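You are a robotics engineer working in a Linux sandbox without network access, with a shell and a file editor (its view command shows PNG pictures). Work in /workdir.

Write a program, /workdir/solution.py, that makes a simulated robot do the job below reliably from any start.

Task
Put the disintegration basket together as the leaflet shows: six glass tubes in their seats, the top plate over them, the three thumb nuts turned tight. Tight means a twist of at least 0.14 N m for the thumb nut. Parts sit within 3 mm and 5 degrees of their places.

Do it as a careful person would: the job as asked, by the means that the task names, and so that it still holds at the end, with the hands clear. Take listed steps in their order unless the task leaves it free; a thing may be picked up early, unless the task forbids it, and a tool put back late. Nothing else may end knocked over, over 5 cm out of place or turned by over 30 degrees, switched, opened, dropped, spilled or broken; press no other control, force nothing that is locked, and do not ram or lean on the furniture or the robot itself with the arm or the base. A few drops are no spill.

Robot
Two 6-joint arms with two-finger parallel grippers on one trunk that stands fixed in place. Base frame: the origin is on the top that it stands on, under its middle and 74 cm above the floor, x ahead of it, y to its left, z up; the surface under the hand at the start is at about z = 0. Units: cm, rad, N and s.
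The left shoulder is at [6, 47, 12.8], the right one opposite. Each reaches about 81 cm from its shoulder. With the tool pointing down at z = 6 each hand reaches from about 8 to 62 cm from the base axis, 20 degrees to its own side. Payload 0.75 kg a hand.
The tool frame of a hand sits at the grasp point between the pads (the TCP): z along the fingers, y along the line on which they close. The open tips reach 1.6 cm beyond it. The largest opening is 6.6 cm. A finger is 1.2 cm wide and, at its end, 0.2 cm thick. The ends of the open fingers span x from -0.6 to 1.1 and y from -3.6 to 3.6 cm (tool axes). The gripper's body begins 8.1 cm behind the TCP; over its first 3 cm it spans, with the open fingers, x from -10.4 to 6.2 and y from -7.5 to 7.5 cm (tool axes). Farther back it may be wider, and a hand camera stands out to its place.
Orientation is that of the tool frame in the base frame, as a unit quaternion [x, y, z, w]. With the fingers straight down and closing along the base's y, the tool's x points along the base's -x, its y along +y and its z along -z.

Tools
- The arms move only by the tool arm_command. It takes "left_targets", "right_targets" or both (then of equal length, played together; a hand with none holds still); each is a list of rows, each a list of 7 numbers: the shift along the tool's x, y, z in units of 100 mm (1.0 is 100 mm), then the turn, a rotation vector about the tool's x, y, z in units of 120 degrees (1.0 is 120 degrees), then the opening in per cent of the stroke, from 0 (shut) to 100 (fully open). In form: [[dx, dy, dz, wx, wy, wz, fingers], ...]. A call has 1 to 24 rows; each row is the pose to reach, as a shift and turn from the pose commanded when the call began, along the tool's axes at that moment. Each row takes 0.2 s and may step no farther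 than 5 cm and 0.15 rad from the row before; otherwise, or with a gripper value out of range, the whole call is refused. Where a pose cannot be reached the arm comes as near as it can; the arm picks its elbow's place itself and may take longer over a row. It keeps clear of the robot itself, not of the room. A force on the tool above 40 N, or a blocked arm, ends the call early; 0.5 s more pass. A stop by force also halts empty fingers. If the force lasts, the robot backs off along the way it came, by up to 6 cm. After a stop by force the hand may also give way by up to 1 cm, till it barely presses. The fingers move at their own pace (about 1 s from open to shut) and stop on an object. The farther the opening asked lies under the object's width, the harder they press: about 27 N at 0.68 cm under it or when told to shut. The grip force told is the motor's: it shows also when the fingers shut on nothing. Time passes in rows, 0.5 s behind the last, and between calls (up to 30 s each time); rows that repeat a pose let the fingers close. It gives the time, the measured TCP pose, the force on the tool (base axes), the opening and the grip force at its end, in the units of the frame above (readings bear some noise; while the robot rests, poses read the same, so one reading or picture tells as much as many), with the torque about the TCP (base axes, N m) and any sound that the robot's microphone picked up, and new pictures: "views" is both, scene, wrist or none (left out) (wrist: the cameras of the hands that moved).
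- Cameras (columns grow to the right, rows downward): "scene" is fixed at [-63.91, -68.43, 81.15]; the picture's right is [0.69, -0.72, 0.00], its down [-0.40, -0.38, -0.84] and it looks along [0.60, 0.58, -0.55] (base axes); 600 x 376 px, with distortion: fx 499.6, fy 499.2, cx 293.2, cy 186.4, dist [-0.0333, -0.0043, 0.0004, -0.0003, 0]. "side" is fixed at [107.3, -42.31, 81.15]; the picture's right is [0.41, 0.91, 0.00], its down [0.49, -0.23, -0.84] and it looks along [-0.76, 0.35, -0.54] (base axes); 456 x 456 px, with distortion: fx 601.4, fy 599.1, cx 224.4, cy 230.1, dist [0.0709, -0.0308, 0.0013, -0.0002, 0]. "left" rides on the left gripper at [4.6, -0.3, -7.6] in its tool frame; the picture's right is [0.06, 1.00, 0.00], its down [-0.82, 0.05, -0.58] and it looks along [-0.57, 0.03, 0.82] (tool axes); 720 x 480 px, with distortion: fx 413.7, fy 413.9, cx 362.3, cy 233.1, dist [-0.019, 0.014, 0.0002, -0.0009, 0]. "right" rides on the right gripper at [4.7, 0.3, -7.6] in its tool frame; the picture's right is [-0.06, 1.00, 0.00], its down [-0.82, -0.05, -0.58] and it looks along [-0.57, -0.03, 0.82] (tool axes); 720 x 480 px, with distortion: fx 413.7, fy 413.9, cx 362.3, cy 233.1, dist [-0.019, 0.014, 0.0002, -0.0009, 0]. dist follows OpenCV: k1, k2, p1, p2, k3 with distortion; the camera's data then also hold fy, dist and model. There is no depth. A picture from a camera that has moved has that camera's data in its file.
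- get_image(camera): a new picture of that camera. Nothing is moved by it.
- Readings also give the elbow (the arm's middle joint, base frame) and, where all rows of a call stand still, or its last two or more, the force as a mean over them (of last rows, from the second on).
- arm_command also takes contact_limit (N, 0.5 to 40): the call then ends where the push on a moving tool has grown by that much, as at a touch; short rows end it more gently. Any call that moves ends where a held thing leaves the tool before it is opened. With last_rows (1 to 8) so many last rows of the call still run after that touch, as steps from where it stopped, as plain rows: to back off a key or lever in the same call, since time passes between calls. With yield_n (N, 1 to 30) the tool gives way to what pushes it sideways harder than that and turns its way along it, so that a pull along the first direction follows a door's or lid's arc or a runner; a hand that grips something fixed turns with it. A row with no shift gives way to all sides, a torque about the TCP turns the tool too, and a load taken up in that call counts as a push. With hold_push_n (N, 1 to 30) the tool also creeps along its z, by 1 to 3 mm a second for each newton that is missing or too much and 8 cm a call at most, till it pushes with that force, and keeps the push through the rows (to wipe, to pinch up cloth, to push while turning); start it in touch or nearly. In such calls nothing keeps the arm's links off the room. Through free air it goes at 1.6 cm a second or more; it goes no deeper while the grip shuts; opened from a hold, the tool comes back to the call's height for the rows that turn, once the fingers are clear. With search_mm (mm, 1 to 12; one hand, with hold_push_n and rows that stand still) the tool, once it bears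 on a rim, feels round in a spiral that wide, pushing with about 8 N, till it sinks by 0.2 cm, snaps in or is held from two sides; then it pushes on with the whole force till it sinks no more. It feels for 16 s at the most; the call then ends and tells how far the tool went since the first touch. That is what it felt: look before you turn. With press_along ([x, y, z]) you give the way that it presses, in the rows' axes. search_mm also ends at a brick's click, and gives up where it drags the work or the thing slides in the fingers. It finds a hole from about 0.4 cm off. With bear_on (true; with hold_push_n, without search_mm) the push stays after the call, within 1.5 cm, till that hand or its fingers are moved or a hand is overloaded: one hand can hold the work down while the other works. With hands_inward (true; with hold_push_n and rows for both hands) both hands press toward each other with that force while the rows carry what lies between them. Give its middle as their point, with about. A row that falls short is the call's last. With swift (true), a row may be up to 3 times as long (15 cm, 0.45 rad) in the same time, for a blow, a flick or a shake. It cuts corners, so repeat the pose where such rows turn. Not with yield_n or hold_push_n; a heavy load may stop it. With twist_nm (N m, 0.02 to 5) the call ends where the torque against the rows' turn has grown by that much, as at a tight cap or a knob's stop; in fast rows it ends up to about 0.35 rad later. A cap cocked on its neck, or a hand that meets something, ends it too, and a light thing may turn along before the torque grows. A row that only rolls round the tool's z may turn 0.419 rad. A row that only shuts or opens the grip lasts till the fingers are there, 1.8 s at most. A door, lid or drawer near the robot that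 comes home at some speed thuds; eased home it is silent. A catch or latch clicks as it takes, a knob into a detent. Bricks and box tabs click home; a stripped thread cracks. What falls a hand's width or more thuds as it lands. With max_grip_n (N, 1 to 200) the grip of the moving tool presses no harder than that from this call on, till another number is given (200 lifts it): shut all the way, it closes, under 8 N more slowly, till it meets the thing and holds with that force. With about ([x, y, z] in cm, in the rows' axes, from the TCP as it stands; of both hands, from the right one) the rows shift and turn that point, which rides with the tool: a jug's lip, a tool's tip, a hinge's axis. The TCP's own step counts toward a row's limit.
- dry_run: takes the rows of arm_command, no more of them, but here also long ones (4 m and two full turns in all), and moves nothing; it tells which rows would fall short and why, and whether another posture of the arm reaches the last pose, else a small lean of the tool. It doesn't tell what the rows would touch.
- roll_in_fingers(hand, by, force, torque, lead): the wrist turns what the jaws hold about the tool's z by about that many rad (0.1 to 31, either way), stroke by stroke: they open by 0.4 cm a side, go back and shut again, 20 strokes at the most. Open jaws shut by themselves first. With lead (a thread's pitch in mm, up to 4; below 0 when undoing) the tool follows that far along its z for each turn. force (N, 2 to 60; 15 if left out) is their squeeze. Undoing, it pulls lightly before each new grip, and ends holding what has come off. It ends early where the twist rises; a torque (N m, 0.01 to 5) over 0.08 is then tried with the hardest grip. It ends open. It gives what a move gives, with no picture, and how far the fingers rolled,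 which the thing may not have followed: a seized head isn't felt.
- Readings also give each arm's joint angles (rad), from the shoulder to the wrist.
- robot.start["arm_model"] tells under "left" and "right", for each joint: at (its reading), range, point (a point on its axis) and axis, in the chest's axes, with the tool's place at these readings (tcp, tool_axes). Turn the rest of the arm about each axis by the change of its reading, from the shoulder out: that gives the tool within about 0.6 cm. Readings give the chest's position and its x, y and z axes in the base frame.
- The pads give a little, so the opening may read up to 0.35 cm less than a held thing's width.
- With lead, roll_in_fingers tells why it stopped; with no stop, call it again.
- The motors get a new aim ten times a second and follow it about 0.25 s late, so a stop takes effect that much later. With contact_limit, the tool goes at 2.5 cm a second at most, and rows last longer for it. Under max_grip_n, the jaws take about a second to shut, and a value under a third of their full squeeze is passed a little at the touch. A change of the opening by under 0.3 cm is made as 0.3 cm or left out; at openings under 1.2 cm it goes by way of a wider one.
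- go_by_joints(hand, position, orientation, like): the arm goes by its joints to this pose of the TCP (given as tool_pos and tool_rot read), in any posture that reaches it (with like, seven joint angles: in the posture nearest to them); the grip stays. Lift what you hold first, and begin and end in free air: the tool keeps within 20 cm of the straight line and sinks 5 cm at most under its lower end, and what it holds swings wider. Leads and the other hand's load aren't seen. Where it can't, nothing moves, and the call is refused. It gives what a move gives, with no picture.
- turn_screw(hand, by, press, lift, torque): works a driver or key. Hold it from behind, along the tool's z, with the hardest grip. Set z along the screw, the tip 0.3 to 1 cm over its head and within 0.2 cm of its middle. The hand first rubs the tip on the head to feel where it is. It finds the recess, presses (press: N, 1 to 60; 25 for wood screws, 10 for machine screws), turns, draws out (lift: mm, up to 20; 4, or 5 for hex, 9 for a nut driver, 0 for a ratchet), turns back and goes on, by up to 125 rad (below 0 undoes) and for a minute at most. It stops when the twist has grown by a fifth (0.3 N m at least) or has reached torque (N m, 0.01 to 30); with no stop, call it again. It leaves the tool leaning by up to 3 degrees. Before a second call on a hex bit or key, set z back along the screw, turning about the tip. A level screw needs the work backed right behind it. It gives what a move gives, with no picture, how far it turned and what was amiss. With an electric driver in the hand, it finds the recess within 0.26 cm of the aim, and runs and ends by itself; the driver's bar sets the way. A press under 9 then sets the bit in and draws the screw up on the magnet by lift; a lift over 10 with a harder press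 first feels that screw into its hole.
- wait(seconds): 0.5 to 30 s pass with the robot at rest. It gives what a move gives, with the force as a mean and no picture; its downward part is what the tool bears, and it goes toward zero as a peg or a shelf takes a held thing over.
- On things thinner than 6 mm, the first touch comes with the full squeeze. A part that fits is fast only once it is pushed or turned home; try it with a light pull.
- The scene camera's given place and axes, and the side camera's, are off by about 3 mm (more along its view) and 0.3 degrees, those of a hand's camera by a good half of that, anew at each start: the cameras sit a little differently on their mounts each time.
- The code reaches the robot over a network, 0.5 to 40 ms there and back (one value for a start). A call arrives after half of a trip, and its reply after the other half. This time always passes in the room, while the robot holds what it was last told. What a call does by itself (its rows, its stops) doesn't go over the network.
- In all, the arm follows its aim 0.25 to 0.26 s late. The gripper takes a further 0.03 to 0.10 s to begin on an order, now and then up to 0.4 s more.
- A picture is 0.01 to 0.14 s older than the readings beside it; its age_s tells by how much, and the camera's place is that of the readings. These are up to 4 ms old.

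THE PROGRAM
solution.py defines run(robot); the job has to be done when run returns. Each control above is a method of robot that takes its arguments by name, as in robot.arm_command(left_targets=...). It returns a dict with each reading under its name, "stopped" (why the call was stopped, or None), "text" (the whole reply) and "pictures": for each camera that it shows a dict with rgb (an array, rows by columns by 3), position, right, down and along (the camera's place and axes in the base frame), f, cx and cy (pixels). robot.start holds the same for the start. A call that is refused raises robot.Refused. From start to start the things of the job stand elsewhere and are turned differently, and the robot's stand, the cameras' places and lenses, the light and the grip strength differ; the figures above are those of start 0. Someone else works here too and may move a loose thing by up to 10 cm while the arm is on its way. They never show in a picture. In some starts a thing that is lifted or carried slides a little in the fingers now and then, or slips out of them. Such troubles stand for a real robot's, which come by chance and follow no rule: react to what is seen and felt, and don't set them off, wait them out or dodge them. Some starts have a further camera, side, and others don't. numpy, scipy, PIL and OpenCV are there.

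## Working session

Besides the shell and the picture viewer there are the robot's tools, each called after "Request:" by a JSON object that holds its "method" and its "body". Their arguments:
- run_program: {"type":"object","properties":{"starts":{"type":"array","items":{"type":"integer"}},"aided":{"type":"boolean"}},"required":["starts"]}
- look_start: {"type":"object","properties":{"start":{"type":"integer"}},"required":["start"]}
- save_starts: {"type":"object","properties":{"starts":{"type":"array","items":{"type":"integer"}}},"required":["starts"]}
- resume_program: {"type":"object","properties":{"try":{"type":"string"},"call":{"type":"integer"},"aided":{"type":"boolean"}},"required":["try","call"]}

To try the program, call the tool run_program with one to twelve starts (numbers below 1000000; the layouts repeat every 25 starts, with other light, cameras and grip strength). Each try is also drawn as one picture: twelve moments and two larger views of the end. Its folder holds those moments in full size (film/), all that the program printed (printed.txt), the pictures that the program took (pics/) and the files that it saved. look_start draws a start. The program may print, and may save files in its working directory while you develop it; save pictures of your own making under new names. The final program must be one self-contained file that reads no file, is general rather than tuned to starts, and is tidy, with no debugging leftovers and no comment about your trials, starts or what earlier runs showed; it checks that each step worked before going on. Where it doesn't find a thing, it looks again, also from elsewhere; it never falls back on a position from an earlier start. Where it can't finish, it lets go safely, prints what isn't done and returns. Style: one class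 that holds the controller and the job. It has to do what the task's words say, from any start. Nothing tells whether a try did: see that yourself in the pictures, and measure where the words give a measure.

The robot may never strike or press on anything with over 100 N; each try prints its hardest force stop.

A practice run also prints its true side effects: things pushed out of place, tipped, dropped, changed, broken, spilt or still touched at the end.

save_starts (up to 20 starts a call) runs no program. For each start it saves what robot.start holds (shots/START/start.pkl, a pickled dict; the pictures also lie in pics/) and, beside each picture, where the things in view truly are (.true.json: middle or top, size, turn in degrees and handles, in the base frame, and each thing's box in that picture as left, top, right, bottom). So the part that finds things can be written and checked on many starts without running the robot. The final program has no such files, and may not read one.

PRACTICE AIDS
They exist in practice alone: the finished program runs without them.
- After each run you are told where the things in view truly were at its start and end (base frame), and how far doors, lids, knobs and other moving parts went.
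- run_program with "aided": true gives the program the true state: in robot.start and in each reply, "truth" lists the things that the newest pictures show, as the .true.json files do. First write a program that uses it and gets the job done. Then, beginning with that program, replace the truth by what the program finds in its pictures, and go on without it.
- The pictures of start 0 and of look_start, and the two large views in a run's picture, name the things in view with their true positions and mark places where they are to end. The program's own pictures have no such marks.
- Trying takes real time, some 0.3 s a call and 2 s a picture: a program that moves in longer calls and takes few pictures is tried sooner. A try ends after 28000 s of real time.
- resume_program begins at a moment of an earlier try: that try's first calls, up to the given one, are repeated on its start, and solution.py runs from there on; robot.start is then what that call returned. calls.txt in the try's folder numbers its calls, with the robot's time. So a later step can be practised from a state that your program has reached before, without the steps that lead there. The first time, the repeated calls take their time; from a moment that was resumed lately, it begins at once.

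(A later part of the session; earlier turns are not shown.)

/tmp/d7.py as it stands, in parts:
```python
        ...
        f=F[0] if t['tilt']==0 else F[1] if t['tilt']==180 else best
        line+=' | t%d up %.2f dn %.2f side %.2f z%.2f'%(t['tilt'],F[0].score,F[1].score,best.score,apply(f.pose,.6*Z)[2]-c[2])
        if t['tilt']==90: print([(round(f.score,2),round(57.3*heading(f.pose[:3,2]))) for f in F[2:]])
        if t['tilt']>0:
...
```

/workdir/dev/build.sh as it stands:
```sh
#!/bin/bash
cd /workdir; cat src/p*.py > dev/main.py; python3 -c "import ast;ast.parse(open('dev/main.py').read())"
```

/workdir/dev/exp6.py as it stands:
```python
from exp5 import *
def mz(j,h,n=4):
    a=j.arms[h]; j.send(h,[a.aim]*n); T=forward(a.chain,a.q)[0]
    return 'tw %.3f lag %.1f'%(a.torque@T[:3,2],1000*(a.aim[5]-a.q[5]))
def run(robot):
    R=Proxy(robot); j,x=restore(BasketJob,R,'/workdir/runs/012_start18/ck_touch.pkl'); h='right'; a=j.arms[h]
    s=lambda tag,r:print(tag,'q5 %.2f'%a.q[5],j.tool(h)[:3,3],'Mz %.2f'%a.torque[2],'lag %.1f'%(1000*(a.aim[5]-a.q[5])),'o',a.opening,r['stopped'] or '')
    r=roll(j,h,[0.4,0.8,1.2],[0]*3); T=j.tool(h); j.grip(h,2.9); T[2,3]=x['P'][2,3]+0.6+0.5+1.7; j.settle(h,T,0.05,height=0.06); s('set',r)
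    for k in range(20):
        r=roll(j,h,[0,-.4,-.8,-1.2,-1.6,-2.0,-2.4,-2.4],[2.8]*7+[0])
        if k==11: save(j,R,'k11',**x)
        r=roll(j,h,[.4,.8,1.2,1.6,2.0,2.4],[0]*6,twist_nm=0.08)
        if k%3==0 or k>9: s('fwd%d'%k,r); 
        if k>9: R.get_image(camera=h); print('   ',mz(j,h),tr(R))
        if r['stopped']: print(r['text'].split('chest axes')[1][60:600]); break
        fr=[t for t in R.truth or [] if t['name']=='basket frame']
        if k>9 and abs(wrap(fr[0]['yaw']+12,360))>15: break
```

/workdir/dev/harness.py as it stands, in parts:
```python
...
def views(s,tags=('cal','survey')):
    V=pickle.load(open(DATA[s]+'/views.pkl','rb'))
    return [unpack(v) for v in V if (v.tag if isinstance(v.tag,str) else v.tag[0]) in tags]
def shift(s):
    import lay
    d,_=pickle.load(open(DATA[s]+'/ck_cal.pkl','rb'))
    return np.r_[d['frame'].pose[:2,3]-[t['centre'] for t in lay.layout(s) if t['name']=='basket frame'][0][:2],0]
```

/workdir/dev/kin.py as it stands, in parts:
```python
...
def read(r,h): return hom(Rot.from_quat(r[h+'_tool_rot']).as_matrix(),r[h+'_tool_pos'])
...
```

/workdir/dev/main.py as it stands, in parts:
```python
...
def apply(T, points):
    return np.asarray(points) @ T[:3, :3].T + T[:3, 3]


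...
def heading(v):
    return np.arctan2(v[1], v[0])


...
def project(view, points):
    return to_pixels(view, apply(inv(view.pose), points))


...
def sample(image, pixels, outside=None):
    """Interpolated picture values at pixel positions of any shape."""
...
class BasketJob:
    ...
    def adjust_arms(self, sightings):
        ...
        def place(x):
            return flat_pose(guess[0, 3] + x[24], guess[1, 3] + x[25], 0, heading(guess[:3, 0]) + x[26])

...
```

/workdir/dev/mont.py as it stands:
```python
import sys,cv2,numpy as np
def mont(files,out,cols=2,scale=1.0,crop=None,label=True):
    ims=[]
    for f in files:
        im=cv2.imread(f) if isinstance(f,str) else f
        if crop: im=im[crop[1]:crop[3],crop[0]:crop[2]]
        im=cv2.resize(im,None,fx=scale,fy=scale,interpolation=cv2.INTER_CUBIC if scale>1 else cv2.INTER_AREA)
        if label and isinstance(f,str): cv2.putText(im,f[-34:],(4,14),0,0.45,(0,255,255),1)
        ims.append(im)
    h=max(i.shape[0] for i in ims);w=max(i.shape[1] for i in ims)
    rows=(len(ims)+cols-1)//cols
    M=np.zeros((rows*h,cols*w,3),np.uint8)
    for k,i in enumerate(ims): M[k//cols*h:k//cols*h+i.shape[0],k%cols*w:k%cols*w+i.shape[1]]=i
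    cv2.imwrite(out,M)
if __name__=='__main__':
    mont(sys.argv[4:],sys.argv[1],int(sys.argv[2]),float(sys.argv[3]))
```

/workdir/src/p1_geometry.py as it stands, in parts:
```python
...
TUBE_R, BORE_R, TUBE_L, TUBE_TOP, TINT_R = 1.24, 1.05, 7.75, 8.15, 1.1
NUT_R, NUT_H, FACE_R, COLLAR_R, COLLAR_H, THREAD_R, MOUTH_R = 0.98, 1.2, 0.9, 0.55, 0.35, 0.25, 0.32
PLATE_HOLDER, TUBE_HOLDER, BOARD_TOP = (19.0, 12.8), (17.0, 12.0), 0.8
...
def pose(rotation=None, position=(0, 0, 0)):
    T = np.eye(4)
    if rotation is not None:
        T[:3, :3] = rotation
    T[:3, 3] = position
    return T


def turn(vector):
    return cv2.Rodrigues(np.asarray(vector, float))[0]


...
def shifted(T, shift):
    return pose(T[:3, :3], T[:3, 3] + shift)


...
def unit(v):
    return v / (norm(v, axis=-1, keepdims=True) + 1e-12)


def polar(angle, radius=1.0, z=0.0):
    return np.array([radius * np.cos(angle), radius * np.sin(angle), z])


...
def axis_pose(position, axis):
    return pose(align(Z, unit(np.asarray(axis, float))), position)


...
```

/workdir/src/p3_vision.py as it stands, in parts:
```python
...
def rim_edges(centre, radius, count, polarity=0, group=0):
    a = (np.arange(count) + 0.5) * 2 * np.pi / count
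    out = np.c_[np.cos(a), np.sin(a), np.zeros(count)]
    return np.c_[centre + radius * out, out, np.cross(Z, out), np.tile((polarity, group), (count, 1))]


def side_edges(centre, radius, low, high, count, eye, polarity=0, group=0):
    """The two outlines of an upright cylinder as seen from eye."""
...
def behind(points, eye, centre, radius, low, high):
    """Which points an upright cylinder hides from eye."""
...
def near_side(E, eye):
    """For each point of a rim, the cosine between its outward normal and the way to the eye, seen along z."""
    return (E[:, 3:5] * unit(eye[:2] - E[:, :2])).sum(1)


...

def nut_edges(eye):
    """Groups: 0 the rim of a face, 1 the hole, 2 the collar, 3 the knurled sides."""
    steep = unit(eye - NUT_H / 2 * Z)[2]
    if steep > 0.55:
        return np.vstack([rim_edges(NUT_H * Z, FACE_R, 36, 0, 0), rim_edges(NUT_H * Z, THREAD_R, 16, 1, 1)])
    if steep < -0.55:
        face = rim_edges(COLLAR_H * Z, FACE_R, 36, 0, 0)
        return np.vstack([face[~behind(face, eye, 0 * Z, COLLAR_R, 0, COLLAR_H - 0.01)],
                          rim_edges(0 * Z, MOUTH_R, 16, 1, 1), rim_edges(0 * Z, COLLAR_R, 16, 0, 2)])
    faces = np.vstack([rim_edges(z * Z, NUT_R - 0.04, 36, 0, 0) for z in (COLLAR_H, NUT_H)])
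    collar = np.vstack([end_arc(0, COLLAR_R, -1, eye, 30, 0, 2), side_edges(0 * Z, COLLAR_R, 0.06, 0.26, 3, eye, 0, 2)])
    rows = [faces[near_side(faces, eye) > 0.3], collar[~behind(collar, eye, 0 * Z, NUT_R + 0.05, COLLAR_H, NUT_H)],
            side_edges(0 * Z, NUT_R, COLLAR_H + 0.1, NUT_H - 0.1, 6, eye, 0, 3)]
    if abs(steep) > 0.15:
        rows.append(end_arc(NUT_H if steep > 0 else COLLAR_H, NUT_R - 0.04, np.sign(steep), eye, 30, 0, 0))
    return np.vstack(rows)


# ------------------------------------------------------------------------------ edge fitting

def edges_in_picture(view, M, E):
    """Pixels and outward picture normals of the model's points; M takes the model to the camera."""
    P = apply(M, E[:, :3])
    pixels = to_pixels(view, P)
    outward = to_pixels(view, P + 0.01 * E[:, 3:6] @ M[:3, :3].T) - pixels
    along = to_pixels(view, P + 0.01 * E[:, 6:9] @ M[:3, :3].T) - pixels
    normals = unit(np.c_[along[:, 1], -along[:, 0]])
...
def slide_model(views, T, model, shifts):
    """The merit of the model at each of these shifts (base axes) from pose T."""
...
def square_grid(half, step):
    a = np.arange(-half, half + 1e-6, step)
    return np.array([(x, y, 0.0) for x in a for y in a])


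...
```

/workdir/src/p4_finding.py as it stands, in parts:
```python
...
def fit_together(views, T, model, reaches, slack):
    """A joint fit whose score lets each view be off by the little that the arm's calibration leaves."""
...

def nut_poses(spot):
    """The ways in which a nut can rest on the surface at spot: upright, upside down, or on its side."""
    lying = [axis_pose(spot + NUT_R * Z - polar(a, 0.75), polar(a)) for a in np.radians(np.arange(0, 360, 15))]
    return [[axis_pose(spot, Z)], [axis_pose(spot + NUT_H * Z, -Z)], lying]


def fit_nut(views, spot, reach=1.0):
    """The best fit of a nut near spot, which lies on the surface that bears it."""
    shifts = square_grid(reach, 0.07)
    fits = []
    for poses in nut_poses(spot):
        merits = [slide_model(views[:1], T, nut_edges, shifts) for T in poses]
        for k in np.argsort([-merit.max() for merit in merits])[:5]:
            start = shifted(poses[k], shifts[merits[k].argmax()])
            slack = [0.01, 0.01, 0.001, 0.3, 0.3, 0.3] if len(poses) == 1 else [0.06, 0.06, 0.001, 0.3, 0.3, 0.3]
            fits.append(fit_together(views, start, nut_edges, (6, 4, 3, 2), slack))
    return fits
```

View /workdir/v/a.png

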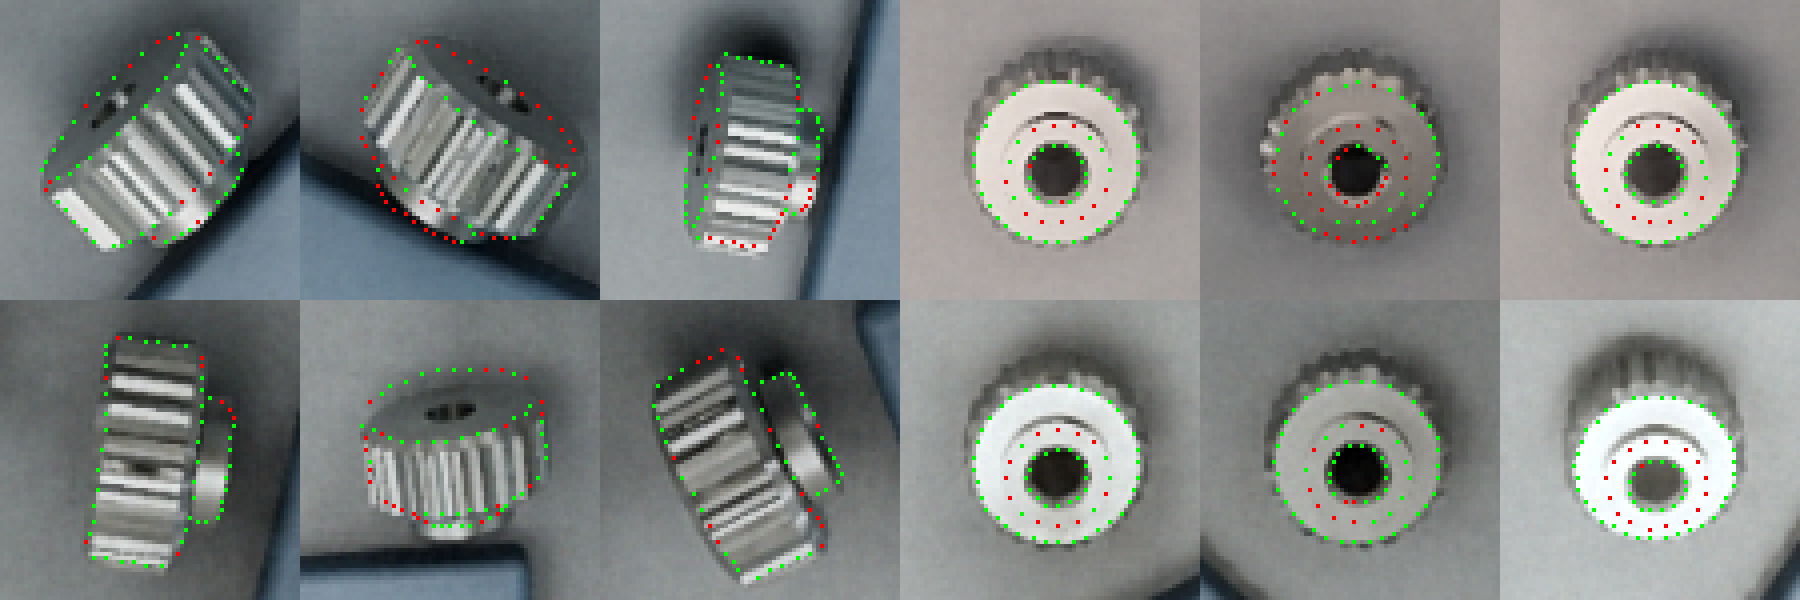

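```bash
cd /workdir; python3 - <<'E'
s=open('src/p3_vision.py').read()
a=s.index('def nut_edges('); b=s.index('# ------------------------------------------------------------------------------ edge fitting')
s=s[:a]+'''def nut_edges(eye):
    """Groups: 0 the rim of a face, 1 the hole, 2 the collar, 3 the knurled sides."""
    steep = unit(eye - NUT_H / 2 * Z)[2]
    hole = rim_edges(NUT_H * Z, THREAD_R, 16, 1, 1) if steep > 0 else rim_edges(0 * Z, MOUTH_R, 16, 1, 1)
    collar = rim_edges(0 * Z, COLLAR_R, 30, 0, 2)
    if steep > 0.62:
        return np.vstack([rim_edges(NUT_H * Z, FACE_R, 36, 0, 0), hole])
    if steep < -0.62:
        face = rim_edges(COLLAR_H * Z, FACE_R, 36, 0, 0)
        return np.vstack([face[~behind(face, eye, 0 * Z, COLLAR_R, 0, COLLAR_H - 0.01)], hole, collar[near_side(collar, eye) > 0.6]])
    faces = np.vstack([rim_edges(z * Z, NUT_R, 36, 0, 0) for z in (COLLAR_H, NUT_H)])
    collar = np.vstack([collar[near_side(collar, eye) > 0.3], side_edges(0 * Z, COLLAR_R, 0.06, 0.3, 3, eye, 0, 2)])
    faces = faces[(near_side(faces, eye) > 0.3) & ~behind(faces, eye, 0 * Z, COLLAR_R, 0, COLLAR_H - 0.01)]
    rows = [faces, collar[~behind(collar, eye, 0 * Z, NUT_R + 0.05, COLLAR_H, NUT_H)],
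            side_edges(0 * Z, NUT_R, COLLAR_H + 0.1, NUT_H - 0.1, 6, eye, 0, 3)]
    return np.vstack(rows + [hole] * bool(abs(steep) > 0.3))


def knurl_edges(eye):
    """Points on the side of a nut, where the picture changes round it but not along it."""
    E = np.vstack([rim_edges(z * Z, NUT_R, 60) for z in (COLLAR_H + 0.12, NUT_H - 0.4, NUT_H - 0.12)])
    E = E[near_side(E, eye) > 0.5]
    return np.c_[E[:, :3], E[:, 6:9], np.tile(Z, (len(E), 1)), E[:, 9:]]


'''+s[b:]
open('src/p3_vision.py','w').write(s)
s=open('src/p1_geometry.py').read()
s=s.replace("= 0.98, 1.2, 0.9, 0.55, 0.35, 0.25, 0.32","= 0.98, 1.2, 0.9, 0.6, 0.4, 0.25, 0.33")
open('src/p1_geometry.py','w').write(s)
s=open('src/p4_finding.py').read()
a=s.index('def nut_poses(')
s=s[:a]+'''def fit_nut(views, spot, reach=1.0):
    """The best fit of a nut near spot, which lies on the surface that bears it: upright, upside down or on its side."""
    shifts = square_grid(reach, 0.07)
    fits = []
    for T in (axis_pose(spot, Z), axis_pose(spot + NUT_H * Z, -Z)):
        start = shifted(T, shifts[slide_model(views[:1], T, nut_edges, shifts).argmax()])
        fits.append(fit_together(views, start, nut_edges, (6, 4, 3, 2), [0.01, 0.01, 0.001, 0.3, 0.3, 0.3]))
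    middle = (COLLAR_H + NUT_H) / 2
    lying = [axis_pose(spot + NUT_R * Z - polar(a, middle), polar(a)) for a in np.radians(np.arange(0, 180, 10))]
    merits = np.array([slide_model(views, T, knurl_edges, shifts) + slide_model(views, T, nut_edges, shifts) / 2 for T in lying])
    k, n = np.unravel_index(merits.argmax(), merits.shape)
    for flip in (np.eye(4), pose(turn(np.pi * X), 2 * middle * Z)):
        fit = fit_together(views, shifted(lying[k], shifts[n]) @ flip, nut_edges, (5, 3, 2), [0.05, 0.05, 0.001, 0.1, 0.1, 0.1])
        fit.knurl = slide_model(views, fit.pose, knurl_edges, np.zeros((1, 3)))[0]
        fits.append(fit)
    return fits
'''
open('src/p4_finding.py','w').write(s)
E
dev/build.sh; sed -i "s/print(\[(round(f.score,2),round(57.3\*heading(f.pose\[:3,2\]))) for f in F\[2:\]\])/print([(round(f.score,2),round(57.3*heading(f.pose[:3,2])),[round(fit_together([v],f.pose,nut_edges,(3,2),[.03,.03,.001,.1,.1,.1]).score,2) for v in W]) for f in F[2:]])/; s/side %.2f z%.2f'%(t\['tilt'\],F\[0\].score,F\[1\].score,best.score,/side %.2f k%.2f z%.2f'%(t['tilt'],F[0].score,F[1].score,best.score,best.knurl,/" /tmp/d7.py; python3 /tmp/d7.py | sed 's/np.float64//g; s/array//g'
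```

```text
[((0.68), 81, [(0.69), (0.71), (0.6)]), ((0.66), -99, [(0.79), (0.63), (0.71)])]
0  | t0 up 1.00 dn 0.65 side 0.41 k0.42 z0.16 | t0 up 1.00 dn 0.63 side 0.55 k0.38 z0.01 | t90 up 0.52 dn 0.48 side 0.68 k0.54 z-0.30
6  | t180 up 0.78 dn 0.88 side 0.51 k0.44 z-0.13 | t0 up 1.00 dn 0.67 side 0.46 k0.43 z0.12 | t0 up 1.00 dn 0.63 side 0.42 k0.38 z0.05
15  | t0 up 1.00 dn 0.69 side 0.51 k0.44 z0.02 | t0 up 1.00 dn 0.63 side 0.45 k0.41 z0.05 | t0 up 1.00 dn 0.71 side 0.49 k0.46 z-0.04
17  | t0 up 1.00 dn 0.62 side 0.34 k0.43 z-0.00 | t0 up 1.00 dn 0.65 side 0.33 k0.34 z0.04 | t0 up 1.00 dn 0.62 side 0.57 k0.37 z0.06
1  | t0 up 1.00 dn 0.65 side 0.33 k0.43 z0.17 | t0 up 1.00 dn 0.63 side 0.28 k0.44 z0.13 | t0 up 1.00 dn 0.63 side 0.51 k0.30 z0.11
4  | t0 up 1.00 dn 0.64 side 0.44 k0.37 z-0.10 | t0 up 1.00 dn 0.65 side 0.38 k0.33 z0.03 | t0 up 1.00 dn 0.63 side 0.46 k0.33 z0.04
[((0.57), 120, [(0.65), (0.53), (0.65)]), ((0.68), -60, [(0.61), (0.73), (0.71)])]
10  | t90 up 0.51 dn 0.54 side 0.68 k0.51 z-0.31 | t0 up 1.00 dn 0.73 side 0.45 k0.44 z0.11 | t0 up 1.00 dn 0.68 side 0.48 k0.47 z0.08
14  | t0 up 1.00 dn 0.70 side 0.52 k0.49 z0.07 | t180 up 0.81 dn 0.83 side 0.53 k0.46 z-0.14 | t0 up 1.00 dn 0.62 side 0.47 k0.40 z0.00
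21  | t0 up 1.00 dn 0.63 side 0.38 k0.38 z0.08 | t0 up 0.94 dn 0.57 side 0.41 k0.42 z0.02 | t0 up 1.00 dn 0.63 side 0.38 k0.34 z0.01
22  | t0 up 1.00 dn 0.65 side 0.32 k0.44 z0.07 | t0 up 1.00 dn 0.65 side 0.49 k0.34 z-0.04 | t0 up 1.00 dn 0.65 side 0.43 k0.36 z-0.06
23  | t0 up 1.00 dn 0.72 side 0.39 k0.41 z0.05 | t0 up 1.00 dn 0.65 side 0.47 k0.45 z0.05 | t0 up 1.00 dn 0.68 side 0.56 k0.35 z0.11
24  | t0 up 1.00 dn 0.65 side 0.29 k0.48 z-0.07 | t0 up 1.00 dn 0.63 side 0.38 k0.36 z0.09 | t0 up 1.00 dn 0.63 side 0.49 k0.38 z0.04
```

View /workdir/v/a.png

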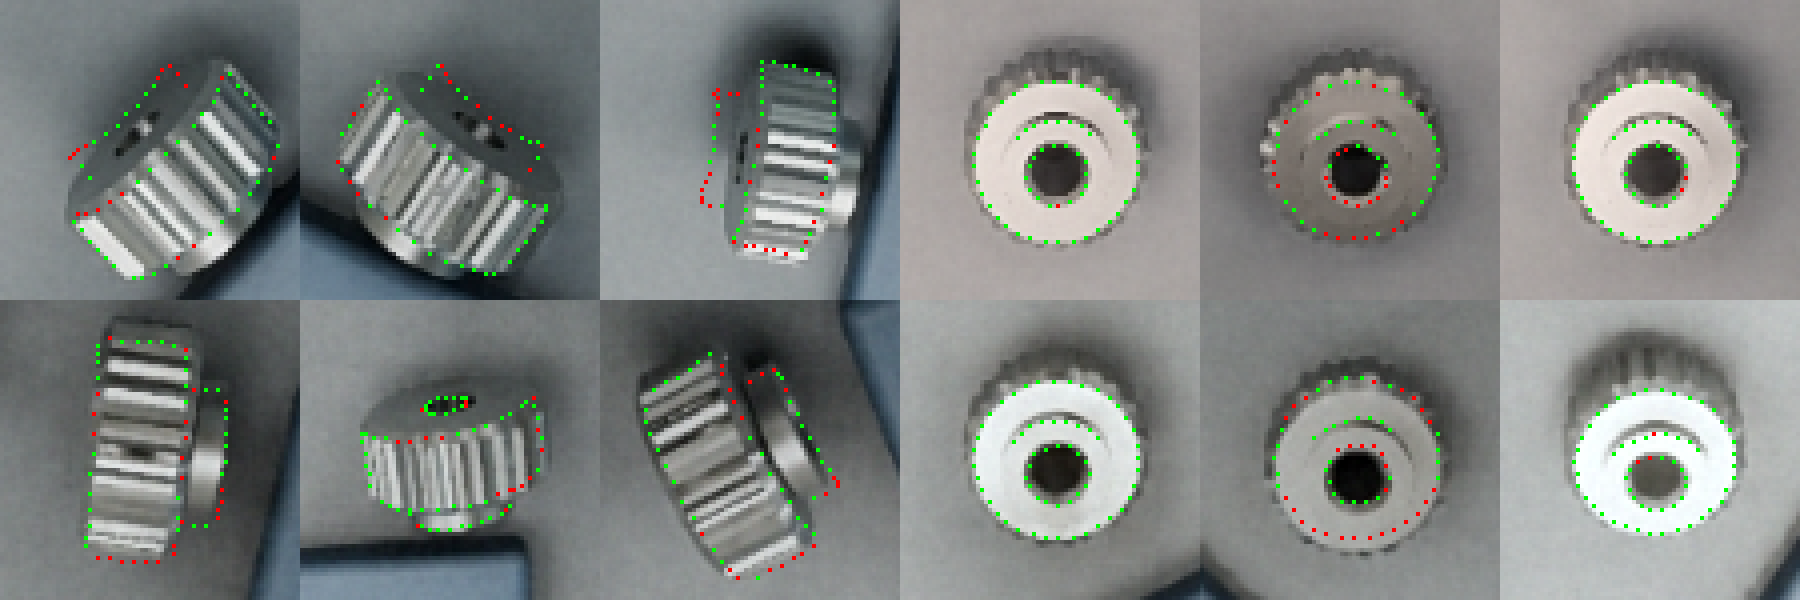

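```bash
cd /workdir; python3 - <<'E'
s=open('src/p4_finding.py').read()
a=s.index('def fit_nut(')
s=s[:a]+'''def collar_glint(views, T):
    """How much the brightness varies round the collar of a nut on its side, if that is where the collar is."""
    glints = [0.0]
    for view in views:
        eye = apply(inv(T), view.pose[:3, 3])
        E = rim_edges(0.15 * Z, COLLAR_R, 48)
        E = E[(near_side(E, eye) > 0.4) & ~behind(E, eye, 0 * Z, NUT_R + 0.1, COLLAR_H, NUT_H)]
        if len(E) > 8:
            brightness = sample(view.layers, project(view, apply(T, E[:, :3])))[:, 0]
            glints.append(np.log((np.percentile(brightness, 90) + 20) / (np.percentile(brightness, 25) + 20)))
    return max(glints)


def fit_nut(views, spot, expected=None, reach=1.0):
    """The best fit of a nut near spot, which lies on the surface that bears it, or None.

    The nut may be upright, upside down or on its side; expected is the likely direction of its axis.
    """
    shifts = square_grid(reach, 0.07)
    fits = []
    for T in (axis_pose(spot, Z), axis_pose(spot + NUT_H * Z, -Z)):
        start = shifted(T, shifts[slide_model(views[:1], T, nut_edges, shifts).argmax()])
        fits.append(fit_together(views, start, nut_edges, (6, 4, 3, 2), [0.01, 0.01, 0.001, 0.3, 0.3, 0.3]))
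    flat = fits[0] if fits[0].score > fits[1].score + 0.1 else fits[1]
    if flat.score > 0.75:
        return flat
    middle = (COLLAR_H + NUT_H) / 2
    lying = [axis_pose(spot + NUT_R * Z - polar(a, middle), polar(a)) for a in np.radians(np.arange(0, 180, 10))]
    merits = np.array([slide_model(views, T, knurl_edges, shifts) + slide_model(views, T, nut_edges, shifts) / 2 for T in lying])
    k, n = np.unravel_index(merits.argmax(), merits.shape)
    fits = [fit_together(views, shifted(lying[k], shifts[n]) @ flip, nut_edges, (5, 3, 2), [0.05, 0.05, 0.001, 0.1, 0.1, 0.1])
            for flip in (np.eye(4), pose(turn(np.pi * X), 2 * middle * Z))]
    print([(f.score,collar_glint(views, f.pose),[collar_glint([v], f.pose) for v in views],heading(f.pose[:3,2])*57) for f in fits],merits.max())
    side = max(fits, key=lambda fit: fit.score + 0.5 * collar_glint(views, fit.pose)
               + (0 if expected is None else fit.pose[:3, 2] @ expected))
    return max((fit for fit in (flat, side) if fit.score > 0.55), key=lambda fit: fit.score, default=None)
'''
open('src/p4_finding.py','w').write(s)
s=open('src/p6_seeing.py').read()
s=s.replace("guess[1, 3] + x[25], 0, heading","guess[1, 3] + x[25], 0.1, heading")
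open('src/p6_seeing.py','w').write(s)
E
dev/build.sh; cat > /tmp/d8.py <<'E'
import sys,re; sys.path.insert(0,'/workdir/dev')
import mont,glob,cv2,pickle,lay,time,main
from main import *
from harness import *
np.set_printoptions(precision=2,suppress=True,linewidth=200)
for s in (0,10,6,14):
    G={}
    for v in views(s,('close',)):
        if v.tag[1]['name']=='thumb nut' and v.tag[1]['tilt']: G.setdefault(tuple(v.tag[1]['centre']),[]).append(v)
    for c,W in G.items():
        t=W[0].tag[1]; spot=(np.array(c)+shift(s))*(1,1,0)+t['foot_top_z'][0]*Z
        for U in (W,W[:2],W[::2],W[1:]):
            f=fit_nut(U,spot); print(s,f and (f.score,f.pose[:3,2]))
        for off in ((2.5,0,0),(0,2.5,0),(-2.5,0,0)):
            f=fit_nut(W,spot+off); print('  empty',f and f.score)
E
python3 /tmp/d8.py | sed -E 's/np.float(64|32)//g; s/array//g; s/([0-9]\.[0-9]{2})[0-9]+/\1/g; s/[()]//g' | cut -c1-150
```

```text
[0.68, 0.51, [0.27, 0.26, 0.51], 80.93, 0.65, 0.94, [0.65, 0.77, 0.94], -98.68] 0.74
0 0.65, [-0.16, -0.99,  0.01]
[0.68, 0.39, [0.39, 0.13], 82.14, 0.68, 0.75, [0.68, 0.75], -97.65] 0.77
0 0.68, [-0.14, -0.99, -0.02]
[0.70, 0.47, [0.27, 0.47], 83.54, 0.68, 0.85, [0.67, 0.85], -101.68] 0.79
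0 0.68, [-0.21, -0.98,  0.03]
[0.60, 0.17, [0.10, 0.17], 89.29, 0.57, 0.41, [0.15, 0.41], -90.03] 0.71
0 0.57, [-0.01, -1.  ,  0.03]
[0.35, 0.62, [0.26, 0.62, 0.36], 20.41, 0.31, 0.55, [0.55, 0.43, 0.0], -159.15] 0.46
  empty None
[0.28, 0.40, [0.40, 0.39, 0.0], 158.39, 0.21, 0.07, [0.02, 0.07, 0.02], -19.37] 0.29
  empty None
[0.42, 0.26, [0.09, 0.26, 0.0], 169.40, 0.28, 0.31, [0.10, 0.31, 0.14], -10.55] 0.46
  empty None
[0.56, 0.16, [0.14, 0.16, 0.13], 119.52, 0.68, 0.95, [0.79, 0.19, 0.95], -59.88] 0.70
10 0.68, [ 0.5 , -0.87,  0.02]
[0.68, 0.20, [0.09, 0.20], 119.66, 0.76, 0.84, [0.84, 0.35], -61.73] 0.71
10 0.76, [ 0.47, -0.88, -0.01]
[0.62, 0.14, [0.14, 0.13], 119.17, 0.76, 1.05, [0.84, 1.05], -62.64] 0.77
10 0.76, [ 0.45, -0.89,  0.02]
[0.58, 0.16, [0.16, 0.14], 122.50, 0.69, 0.91, [0.37, 0.91], -59.33] 0.64
10 0.69, [ 0.51, -0.86, -0.  ]
[0.37, 0.14, [0.14, 0.10, 0.06], 41.74, 0.38, 0.09, [0.08, 0.09, 0.03], -139.83] 0.26
  empty None
[0.37, 0.76, [0.32, 0.76, 0.26], 60.85, 0.40, 0.26, [0.06, 0.26, 0.07], -117.82] 0.32
  empty None
[0.42, 0.20, [0.20, 0.10, 0.15], 67.57, 0.40, 0.07, [0.04, 0.03, 0.07], -110.62] 0.32
  empty None
6 0.88, [-0.  ,  0.01, -1.  ]
6 0.83, [-0.,  0., -1.]
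6 0.97, [ 0.  ,  0.01, -1.  ]
6 0.84, [-0.,  0., -1.]
[0.25, 0.46, [0.46, 0.09, 0.24], 121.50, 0.24, 0.43, [0.39, 0.04, 0.43], -57.77] 0.39
  empty None
[0.15, 0.17, [0.02, 0.17, 0.03], 169.46, 0.14, 0.11, [0.01, 0.03, 0.11], -9.79] 0.10
  empty None
[0.25, 0.17, [0.03, 0.00, 0.17], 79.05, 0.24, 0.17, [0.02, 0.06, 0.17], -99.31] 0.25
  empty None
14 0.82, [ 0., -0., -1.]
14 0.97, [ 0.,  0., -1.]
14 0.99, [ 0.,  0., -1.]
14 0.95, [-0.,  0., -1.]
[0.31, 0.56, [0.56, 0.37, 0.47], 2.36, 0.38, 0.51, [0.0, 0.51, 0.0], -178.26] 0.49
  empty None
[0.35, 0.11, [0.11, 0.01, 0.11], 8.92, 0.36, 0.56, [0.56, 0.20, 0.0], -168.89] 0.57
  empty None
[0.46, 0.49, [0.48, 0.05, 0.49], 90.90, 0.42, 0.57, [0.24, 0.05, 0.57], -87.37] 0.50
  empty None
```

```bash
cd /workdir; sed -i '/^    print(\[(f.score,collar_glint/d' src/p4_finding.py
cat dev/exp3.py dev/exp4.py | cut -c1-260
```

```text
from exp2 import *
def run(robot):
    R=Proxy(robot); j,_=restore(BasketJob,R,'/workdir/runs/009_start18/ck_tubes.pkl'); h='right'; V=[]
    import lay; L=lay.layout(18); c=np.array([t for t in L if t['name']=='basket top plate'][0]['centre']); c[2]=1.4
    fm=lambda e:frame_edges(e,range(4))
    def shot(kind,T,model,reach,slack=FREE):
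        v=j.look(h); f=fit_model([v],T if not callable(T) else T(v),model,reach,slack); v.fit=(kind,f.pose); V.append(v); return v,f
    goto(j,h,j.viewpoint(h,c,22,j.outward(h,c))); v=j.look(h); f=find_disc(v,'plate',(c[0]-9,c[1]-9,c[0]+9,c[1]+9),0.8); P=f.pose; print('plate',P[:3,3],P[:3,2],f.score)
    F=j.frame; yF=j.outward(h,F[:3,3])
    goto(j,h,j.viewpoint(h,F[:3,3]+8*Z,16,yF,0,0.45)); v,f=shot('frame',F,fm,(12,8,6,4,2,2),LEVEL); F=f.pose; print('frame',F[:3,3],f.score,f.groups)
    yP=j.outward(h,P[:3,3]); k=wrap(heading(F[:3,0])-heading(P[:3,0])-(yF-yP),2*np.pi/3); yP-=k/2; yF+=k/2
    G=pose(downward(yP),apply(P,STEM_TOP*Z))@pose(None,(-0.4,0,2.2-1.7)); j.arms[h].fingers=50
    goto(j,h,shifted(G,10*Z)); j.move(h,shifted(G,4*Z)); v,f=shot('plate',P,plate_edges,(8,6,4,2,2)); P=f.pose; print('plate',P[:3,3],P[:3,2],f.score)
    G=pose(downward(yP),apply(P,STEM_TOP*Z))@pose(None,(-0.4,0,2.2-1.7)); j.settle(h,G,0.08); j.grip(h,0); st(j,h,'gripped',G)
    H=inv(j.tool(h))@P; j.move(h,shifted(G,12*Z),2.0); v,f=shot('plate',lambda v:v.tool@H,plate_edges,(10,8,6,4,2,2)); H=inv(v.tool)@f.pose; print('held',H[:3,3],H[:3,2],f.score,f.count,f.groups); st(j,h,'lifted')
    y=heading(f.pose[:3,0])+yF-yP; y+=wrap(heading(F[:3,0])-y,2*np.pi/3)
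    at=lambda z:flat_pose(F[0,3],F[1,3],F[2,3]+z,y)@inv(H)
    goto(j,h,at(12)); j.move(h,at(9.8)); j.settle(h,at(9.6),0.04,H[:3,3]); st(j,h,'settled',at(9.6))
    v,f=shot('plate',lambda v:v.tool@H,plate_edges,(4,2,2)); print('held',(inv(v.tool)@f.pose)[:3,3],f.score)
    save(j,R,'hover',H=H,F=F,y=y)
    for z in (9.0,8.5,8.0,7.6,7.2,6.8):
        j.move(h,at(z),0.2,learn=False); st(j,h,f'z{z}',at(z)); v,f=shot('plate',lambda v:v.tool@H,plate_edges,(6,4,2,2)); print('   in frame',apply(inv(F),f.pose[:3,3]),f.pose[:3,2],(inv(v.tool)@f.pose)[:3,3],f.score)
    j.grip(h,3.0); j.move(h,shifted(j.tool(h),6*Z)); v,f=shot('plate',f.pose,plate_edges,(6,4,2,2)); print('left',apply(inv(F),f.pose[:3,3]),f.pose[:3,2],f.score,f.groups)
    j.plate=f.pose
    for yaw,pitch in ((0,0),(0,-0.6),(0.7,-0.9)):
        q=j.solve(h,j.viewpoint(h,F[:3,3]+8*Z,16,yF+yaw,pitch,0.45))
        if q is not None: j.follow(h,j.sweep(h,j.arms[h].q,q)); v,f=shot('plate',j.plate,plate_edges,(6,4,2,2)); print('see',apply(inv(F),f.pose[:3,3]),f.score)
    goto(j,h,pose(downward(1.0),(19,-22,22)))
    save(j,R,'plate',F=F); pickle.dump([slimview(v) for v in V],open('views.pkl','wb'))
from exp2 import *
def run(robot):
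    R=Proxy(robot); j,x=restore(BasketJob,R,'/workdir/runs/010_start18/ck_plate.pkl'); h='right'; V=[]
    def shot(kind,T,model,reach,slack=FREE):
        v=j.look(h); f=fit_model([v],T if not callable(T) else T(v),model,reach,slack); v.fit=(kind,f.pose); V.append(v); return v,f
    c=np.array([23.95,-30.55,0.7]); o=j.outward(h,c); j.arms[h].fingers=55
    for yaw,pitch,d in ((0,0,14),(0,-0.5,13)):
        q=j.solve(h,j.viewpoint(h,c+Z,d,o+yaw,pitch,0.35))
        if q is None: continue
        j.follow(h,j.sweep(h,j.arms[h].q,q)); v,f=shot('nut',flat_pose(*c),nut_edges,(10,8,6,4,2,2),LEVEL); print('nut',f.pose[:3,3],f.score,f.groups)
        if yaw==0 and pitch==0: N=f.pose
    G=pose(downward(o),N[:3,3]+(0.3+1.7)*Z)
    goto(j,h,shifted(G,6*Z)); j.move(h,shifted(G,2*Z)); v,f=shot('nut',N,nut_edges,(8,6,4,2,2),LEVEL); N=f.pose; print('nut',N[:3,3],f.score)
    G=pose(downward(o),N[:3,3]+(0.3+1.7)*Z); j.settle(h,G,0.05,height=0.08); j.grip(h,0); st(j,h,'gripped',G); H=inv(j.tool(h))@N
    j.move(h,shifted(G,14*Z),2.5); v,f=shot('nut',lambda v:v.tool@H,nut_edges,(8,6,4,2,2),[.03,.03,.01,1,1,.2]); H=inv(v.tool)@f.pose; print('held',H[:3,3],H[:3,2],f.score)
    P=j.plate; studs=[apply(P,polar(a,POST_RING)) for a in POST_ANGLES]; s=min(studs,key=lambda p:norm(p[:2]-j.shoulder(h)[:2])); print('stud',s)
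    yaw=best_yaw(j,h,s,heading(s-P[:3,3])); Rg=downward(yaw); at=lambda z:pose(Rg,(s[0],s[1],P[2,3]+z))@pose(None,-H[:3,3])
    goto(j,h,at(7)); v,f=shot('plate',P,plate_edges,(8,6,4,2,2),[.003,.003,.2,5,5,.1]); print('plate',f.pose[:3,3],P[:3,3],f.score,f.count)
    s=apply(f.pose@inv(P),s); P=f.pose
    j.move(h,at(2.2)); j.settle(h,at(1.9),0.04,H[:3,3]); st(j,h,'settled',at(1.9)); v,f=shot('plate',P,plate_edges,(8,6,4,2,2),[.003,.003,.2,5,5,.1]); print('plate',f.pose[:3,3],f.score,f.count)
    save(j,R,'hover',H=H,P=P,s=s,Rg=Rg)
    for z in (1.6,1.4,1.2,1.0,0.8):
        j.move(h,at(z),0.2,learn=False); st(j,h,f'z{z}',at(z))
    v,f=shot('nut',lambda v:v.tool@H,nut_edges,(8,6,4,2,2),[.03,.03,.01,1,1,.2]); print('held',(inv(v.tool)@f.pose)[:3,3],'nut over plate',f.pose[:3,3]-s)
    save(j,R,'touch',H=H,P=P,s=s,Rg=Rg)
    for k in range(3):
        r=j.note(R.roll_in_fingers(hand=h,by=12.0,lead=0.8,force=15)); print(r['text'][:700] if k==0 else r['text'][:150]); st(j,h,'rolled'); v,f=shot('plate',P,plate_edges,(8,6,4,2,2),[.003,.003,.2,5,5,.1]); print('plate',f.pose[:3,3],f.score)
    pickle.dump([slimview(v) for v in V],open('views.pkl','wb'))
```

```bash
cd /workdir; cat dev/exp5.py dev/exp7.py | cut -c1-260
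```

```text
from exp2 import *
def tr(R):
    out=''
    for t in R.truth:
        if t['name']=='basket frame' or (t['name']=='thumb nut' and t['centre'][2]>5): out+=' %s %s y%.0f t%.0f'%(t['name'][-5:],t['centre'],t['yaw'],t['tilt'])+str({k:v for k,v in t.items() if k not in('name','centre','yaw','tilt','size','foot_top_z','box')})
    return out
def roll(j,h,angles,fingers,dz=0,**o):
    a=j.arms[h]; rows=[[0,0,dz*(i+1)/len(angles)/10,0,0,float(x/np.radians(120)),float(f/STROKE*100)] for i,(x,f) in enumerate(zip(angles,fingers))]
    r=j.note(j.robot.arm_command(**{h+'_targets':rows},**o)); a.fingers=rows[-1][-1]
    a.aim=inverse(a.chain,forward(a.chain,a.aim)[0]@flat_pose(0,0,dz,angles[-1]),a.aim+np.eye(6)[5]*angles[-1]); return r
def run(robot):
    R=Proxy(robot); j,x=restore(BasketJob,R,'/workdir/runs/012_start18/ck_touch.pkl'); h='right'; a=j.arms[h]
    s=lambda tag,r:print(tag,'q5 %.2f'%a.q[5],j.tool(h)[:3,3],'F',a.force,'Mz %.2f'%a.torque[2],'o',a.opening,r['stopped'] or '')
    r=roll(j,h,[0.4,0.8,1.2],[0]*3); s('fwd',r)
    for k in range(20):
        r=roll(j,h,[0,-.4,-.8,-1.2,-1.6,-2.0,-2.4,-2.4],[2.8]*7+[0],dz=0.03*(k>3))
        if k%4==0: s('back',r)
        r=roll(j,h,[.4,.8,1.2,1.6,2.0,2.4],[0]*6); s('fwd%d'%k,r)
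        if k%2==1 or k>11: R.get_image(camera=h); print('   ',tr(R))
        if k==10: save(j,R,'k10')
        if r['stopped']: break
from exp6 import *
def run(robot):
    R=Proxy(robot); j,x=restore(BasketJob,R,'/workdir/runs/012_start18/ck_touch.pkl'); h='right'; a=j.arms[h]; V=[]
    s=lambda tag,r:print(tag,'q5 %.2f'%a.q[5],j.tool(h)[:3,3],'Mz %.2f'%a.torque[2],'lag %.1f'%(1000*(a.aim[5]-a.q[5])),'o',a.opening,r['stopped'] or '')
    r=roll(j,h,[0.4,0.8,1.2],[0]*3); zt=x['P'][2,3]+0.6+0.5+1.7; N=flat_pose(*j.tool(h)[:2,3],x['P'][2,3]+1.1); j.relax(h)
    for k in range(20):
        r=roll(j,h,[0,-.4,-.8,-1.2,-1.6,-2.0,-2.4],[2.8]*7)
        v=j.look(h); f=fit_model([v],N,nut_edges,(12,8,6,4,2,2),[.003,.003,.01,1,1,.1]); v.fit=('nut',f.pose); V.append(v); N=f.pose
        T=j.tool(h); e=apply(inv(T),N[:3,3]); print(k,'nut',N[:3,3],'%.2f'%f.score,'in tool',e,'z %.2f'%T[2,3],tr(R))
        fr=[t for t in R.truth or [] if t['name']=='basket frame']
        if abs(wrap(fr[0]['yaw']+12,360))>25: break
        G=pose(downward(heading(-T[:3,0])),(*N[:2,3],zt))@pose(None,(0,0.11,0))
        if norm((G-T)[:2,3])>0.1 or abs(T[2,3]-zt)>0.12: j.settle(h,G,0.08,height=0.1); j.relax(h)
        if k>=10: save(j,R,'k%d'%k,N=N,**x)
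        r=roll(j,h,[0,.4,.8,1.2,1.6,2.0,2.4],[0]*7,twist_nm=0.08)
        if r['stopped']: print(r['stopped']); break
    pickle.dump([slimview(v) for v in V],open('views.pkl','wb'))
```

```bash
cd /workdir; sed -n 1,60p dev/exp2.py | cut -c1-280; tail -30 runs/009_start18/printed.txt | cut -c1-170
```

```text
from exp1 import *
def truth(R,name): return [t for t in R.start['truth'] if t['name']==name]
def goto(j,h,T): return j.follow(h,j.sweep(h,j.arms[h].q,j.solve(h,T)))
def st(j,h,tag,goal=None):
    a=j.arms[h]; print(tag,'tcp',j.tool(h)[:3,3],'err',difference(j.tool(h),goal)*[57,57,57,10,10,10] if goal is not None else '','F',a.force,'M',a.torque,'open',a.opening)
def best_yaw(j,h,p,yaw):
    o=j.outward(h,p); return o+wrap(yaw-o,np.pi)
def run(robot):
    R=Proxy(robot); j=BasketJob(R); boot(j); save(j,R,'boot'); h='left'; V=[]
    tubes=[t for t in truth(R,'basket tube') if t['tilt']==0]
    for k,t in enumerate(tubes):
        c=np.array(t['centre']); base=c-Z*3.9; depth=(1.5,2.0,1.5,1.0)[k]
        yaw=j.outward(h,c); top=base+TUBE_L*Z
        G=pose(downward(yaw),top); G=G@pose(None,(-0.4,0,depth-1.7))
        j.arms[h].fingers=60
        goto(j,h,shifted(G,7*Z)); j.move(h,shifted(G,(depth+1.5)*Z)); v=j.look(h)
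        f=fit_model([v],flat_pose(*base),tube_edges,(10,6,4,2,2),LEVEL); print('tube',base,f.pose[:3,3],f.score,f.groups); v.fit=('tube',f.pose); V.append(v)
        G=pose(downward(yaw),f.pose[:3,3]+TUBE_L*Z)@pose(None,(-0.4,0,depth-1.7))
        j.settle(h,G,0.08); st(j,h,'at grasp',G); j.grip(h,0); st(j,h,'gripped',G)
        held=inv(j.tool(h))@f.pose
        v=j.look(h); g=fit_model([v],v.tool@held,tube_edges,(6,4,2,2)); v.fit=('tube',g.pose); V.append(v)
        j.move(h,shifted(G,10*Z),2.0)
        v=j.look(h); g=fit_model([v],v.tool@held,tube_edges,(8,6,4,2,2)); v.fit=('tube',g.pose); V.append(v)
        held=inv(v.tool)@g.pose; print('held',held[:3,3],held[:3,2],g.score,g.groups)
        a=SEAT_ANGLES[k]; seat=apply(j.frame,polar(a,SEAT_RING)); yaw=best_yaw(j,h,seat,heading(j.frame[:3,0])+a+np.pi/2)
        Rg=downward(yaw); Rg=align(Rg@held[:3,2],Z)@Rg
        P=lambda z: pose(Rg,seat+z*Z-Rg@held[:3,3])
        goto(j,h,P(10.0)); v=j.look(h)
        f=fit_model([v],j.frame,frame_edges,(6,4,2,2),LEVEL); print('frame',f.pose[:3,3],f.score); seat=apply(f.pose,polar(a,SEAT_RING)); v.fit=('frame',f.pose); V.append(v)
        j.move(h,P(1.5)); st(j,h,'low',P(1.5)); n=R.n; j.settle(h,P(1.3),0.04,held[:3,3]); print('settle calls',R.n-n); st(j,h,'settled',P(1.3))
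        v=j.look(h); g=fit_model([v],v.tool@held,tube_edges,(4,2,2)); v.fit=('tube',g.pose); V.append(v); print('held',(inv(v.tool)@g.pose)[:3,3])
        for z in (0.6,0.2,-0.2,-0.6):
            j.move(h,P(z),0.2,learn=False); st(j,h,f'z{z}',P(z))
        v=j.look(h); g=fit_model([v],v.tool@held,tube_edges,(4,2,2)); v.fit=('tube',g.pose); V.append(v); print('in seat',apply(inv(j.frame),g.pose[:3,3]),polar(a,SEAT_RING),(inv(v.tool)@g.pose)[:3,3])
        j.grip(h,3.2); st(j,h,'open'); j.move(h,shifted(j.tool(h),6*Z))
        v=j.look(h); g=fit_model([v],flat_pose(*seat[:2],0.4),tube_edges,(4,2,2),[.05,.05,.1,1,1,1]); v.fit=('tube',g.pose); V.append(v); print('left',apply(inv(j.frame),g.pose[:3,3]),g.pose[:3,2],g.score)
    goto(j,h,pose(downward(-1.0),(19,27,24)))
    save(j,R,'tubes'); pickle.dump([slimview(v) for v in V],open('views.pkl','wb'))
held [ 0.41 -0.06  7.83] [-0.01  0.   -1.  ] 0.5238095238095238 {0: np.float64(0.3333333333333333), 1: np.float64(0.46153846153846156), 2: np.float64(0.7272727272727273),
frame [20.77 -0.88  0.01] 0.64
low tcp [18.91 -3.31  9.55] err [-0.41  0.    0.19 -1.04 -1.68  1.98] F [ 1.2 -2.4  4.9] M [ 0.34 -0.01 -0.02] open 2.34
settle calls 5
settled tcp [19.04 -3.1   9.09] err [ 0.    0.01 -0.07  0.22  0.34 -0.63] F [-4.  13.9 -2.5] M [-0.2  -0.18 -0.03] open 2.34
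held [ 0.47 -0.08  7.82]
z0.6 tcp [18.96 -3.14  8.49] err [ 0.47  0.13  0.11 -0.61 -0.02  0.42] F [ 0.1 -0.8  3.1] M [0.24 0.2  0.02] open 2.34
z0.2 tcp [18.99 -3.17  8.15] err [ 0.13  0.27  0.1  -0.23 -0.3   1.01] F [  6.2 -21.4   1.2] M [0.38 0.04 0.02] open 2.34
z-0.2 tcp [19.04 -3.22  8.15] err [-0.32  0.15  0.01  0.24 -0.81  5.04] F [  6.1 -19.7   2.2] M [ 0.33  0.27 -0.03] open 2.34
z-0.6 tcp [19.09 -3.31  8.13] err [-0.5  -0.21 -0.03  0.74 -1.72  8.79] F [ 2.1 -4.7 14.6] M [ 0.43  0.13 -0.01] open 2.34
in seat [-2.06  2.47  0.26] [-1.44  2.49  0.  ] [ 0.38 -0.14  7.88]
open tcp [19.09 -3.32  8.13] err  F [ 1.4 -4.6  2.2] M [0.31 0.04 0.01] open 3.23
left [-1.72  2.52  0.28] [ 0.01 -0.02  1.  ] 0.8305084745762712
tube [23.8 13.   0. ] [23.93 12.84 -0.06] 0.8403361344537815 {0: np.float64(0.9722222222222222), 1: np.float64(0.75), 2: np.float64(0.71875), 3: np.float64(1.0)}
at grasp tcp [24.1  12.47  8.46] err [-0.28  0.03 -0.04 -0.11 -0.24  0.71] F [ 0.3 -2.8  5.3] M [ 0.29  0.1  -0.03] open 3.93
gripped tcp [24.11 12.45  8.42] err [-0.38 -0.02 -0.16 -0.03 -0.43  0.32] F [ 0.7 -2.1  7. ] M [0.26 0.2  0.01] open 2.34
held [0.52 0.   8.47] [-0.02 -0.   -1.  ] 0.5568181818181818 {0: np.float64(0.3181818181818182), 1: np.float64(0.46153846153846156), 2: np.float64(0.68), 3: np.float64(0.
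frame [20.58 -0.74  0.  ] 0.2422907488986784
low tcp [21.94 -3.58 10.21] err [-0.26  0.08  0.25  1.19 -2.38  2.3 ] F [ 0.8 -3.3  6.3] M [ 0.28  0.15 -0.02] open 2.34
settle calls 8
settled tcp [21.83 -3.31  9.85] err [-0.06  0.15  0.11  0.13  0.36  0.73] F [ 1.8 -6.8 -5.1] M [0.07 0.16 0.05] open 2.34
held [ 0.51 -0.06  8.47]
z0.6 tcp [21.92 -3.42  9.35] err [-0.47 -0.3  -0.12  1.06 -0.75  2.69] F [ 1.3 -4.3  5.6] M [0.21 0.14 0.02] open 2.34
z0.2 tcp [21.86 -3.41  9.03] err [-0.37 -0.38 -0.02  0.46 -0.7   3.55] F [ 1.1 -3.4  5.2] M [ 0.17  0.13 -0.02] open 2.34
z-0.2 tcp [21.91 -3.42  8.8 ] err [-0.29 -0.38 -0.33  0.92 -0.73  5.19] F [  3.3 -11.   12.1] M [ 0.44  0.27 -0.02] open 2.34
z-0.6 tcp [22.02 -3.44  8.78] err [-0.78 -0.53 -0.23  2.02 -0.96  9.02] F [  4.2 -10.7  14.6] M [ 0.4   0.35 -0.07] open 2.34
in seat [-3.23 -0.1   0.24] [-2.88  0.    0.  ] [0.54 0.01 8.53]
open tcp [22.02 -3.47  8.78] err  F [ 1.9 -3.2 -0.3] M [ 0.29  0.   -0.02] open 3.23
left [-3.03  0.04  0.32] [-0.    0.01  1.  ] 0.3949579831932773
checkpoint tubes call 137
```

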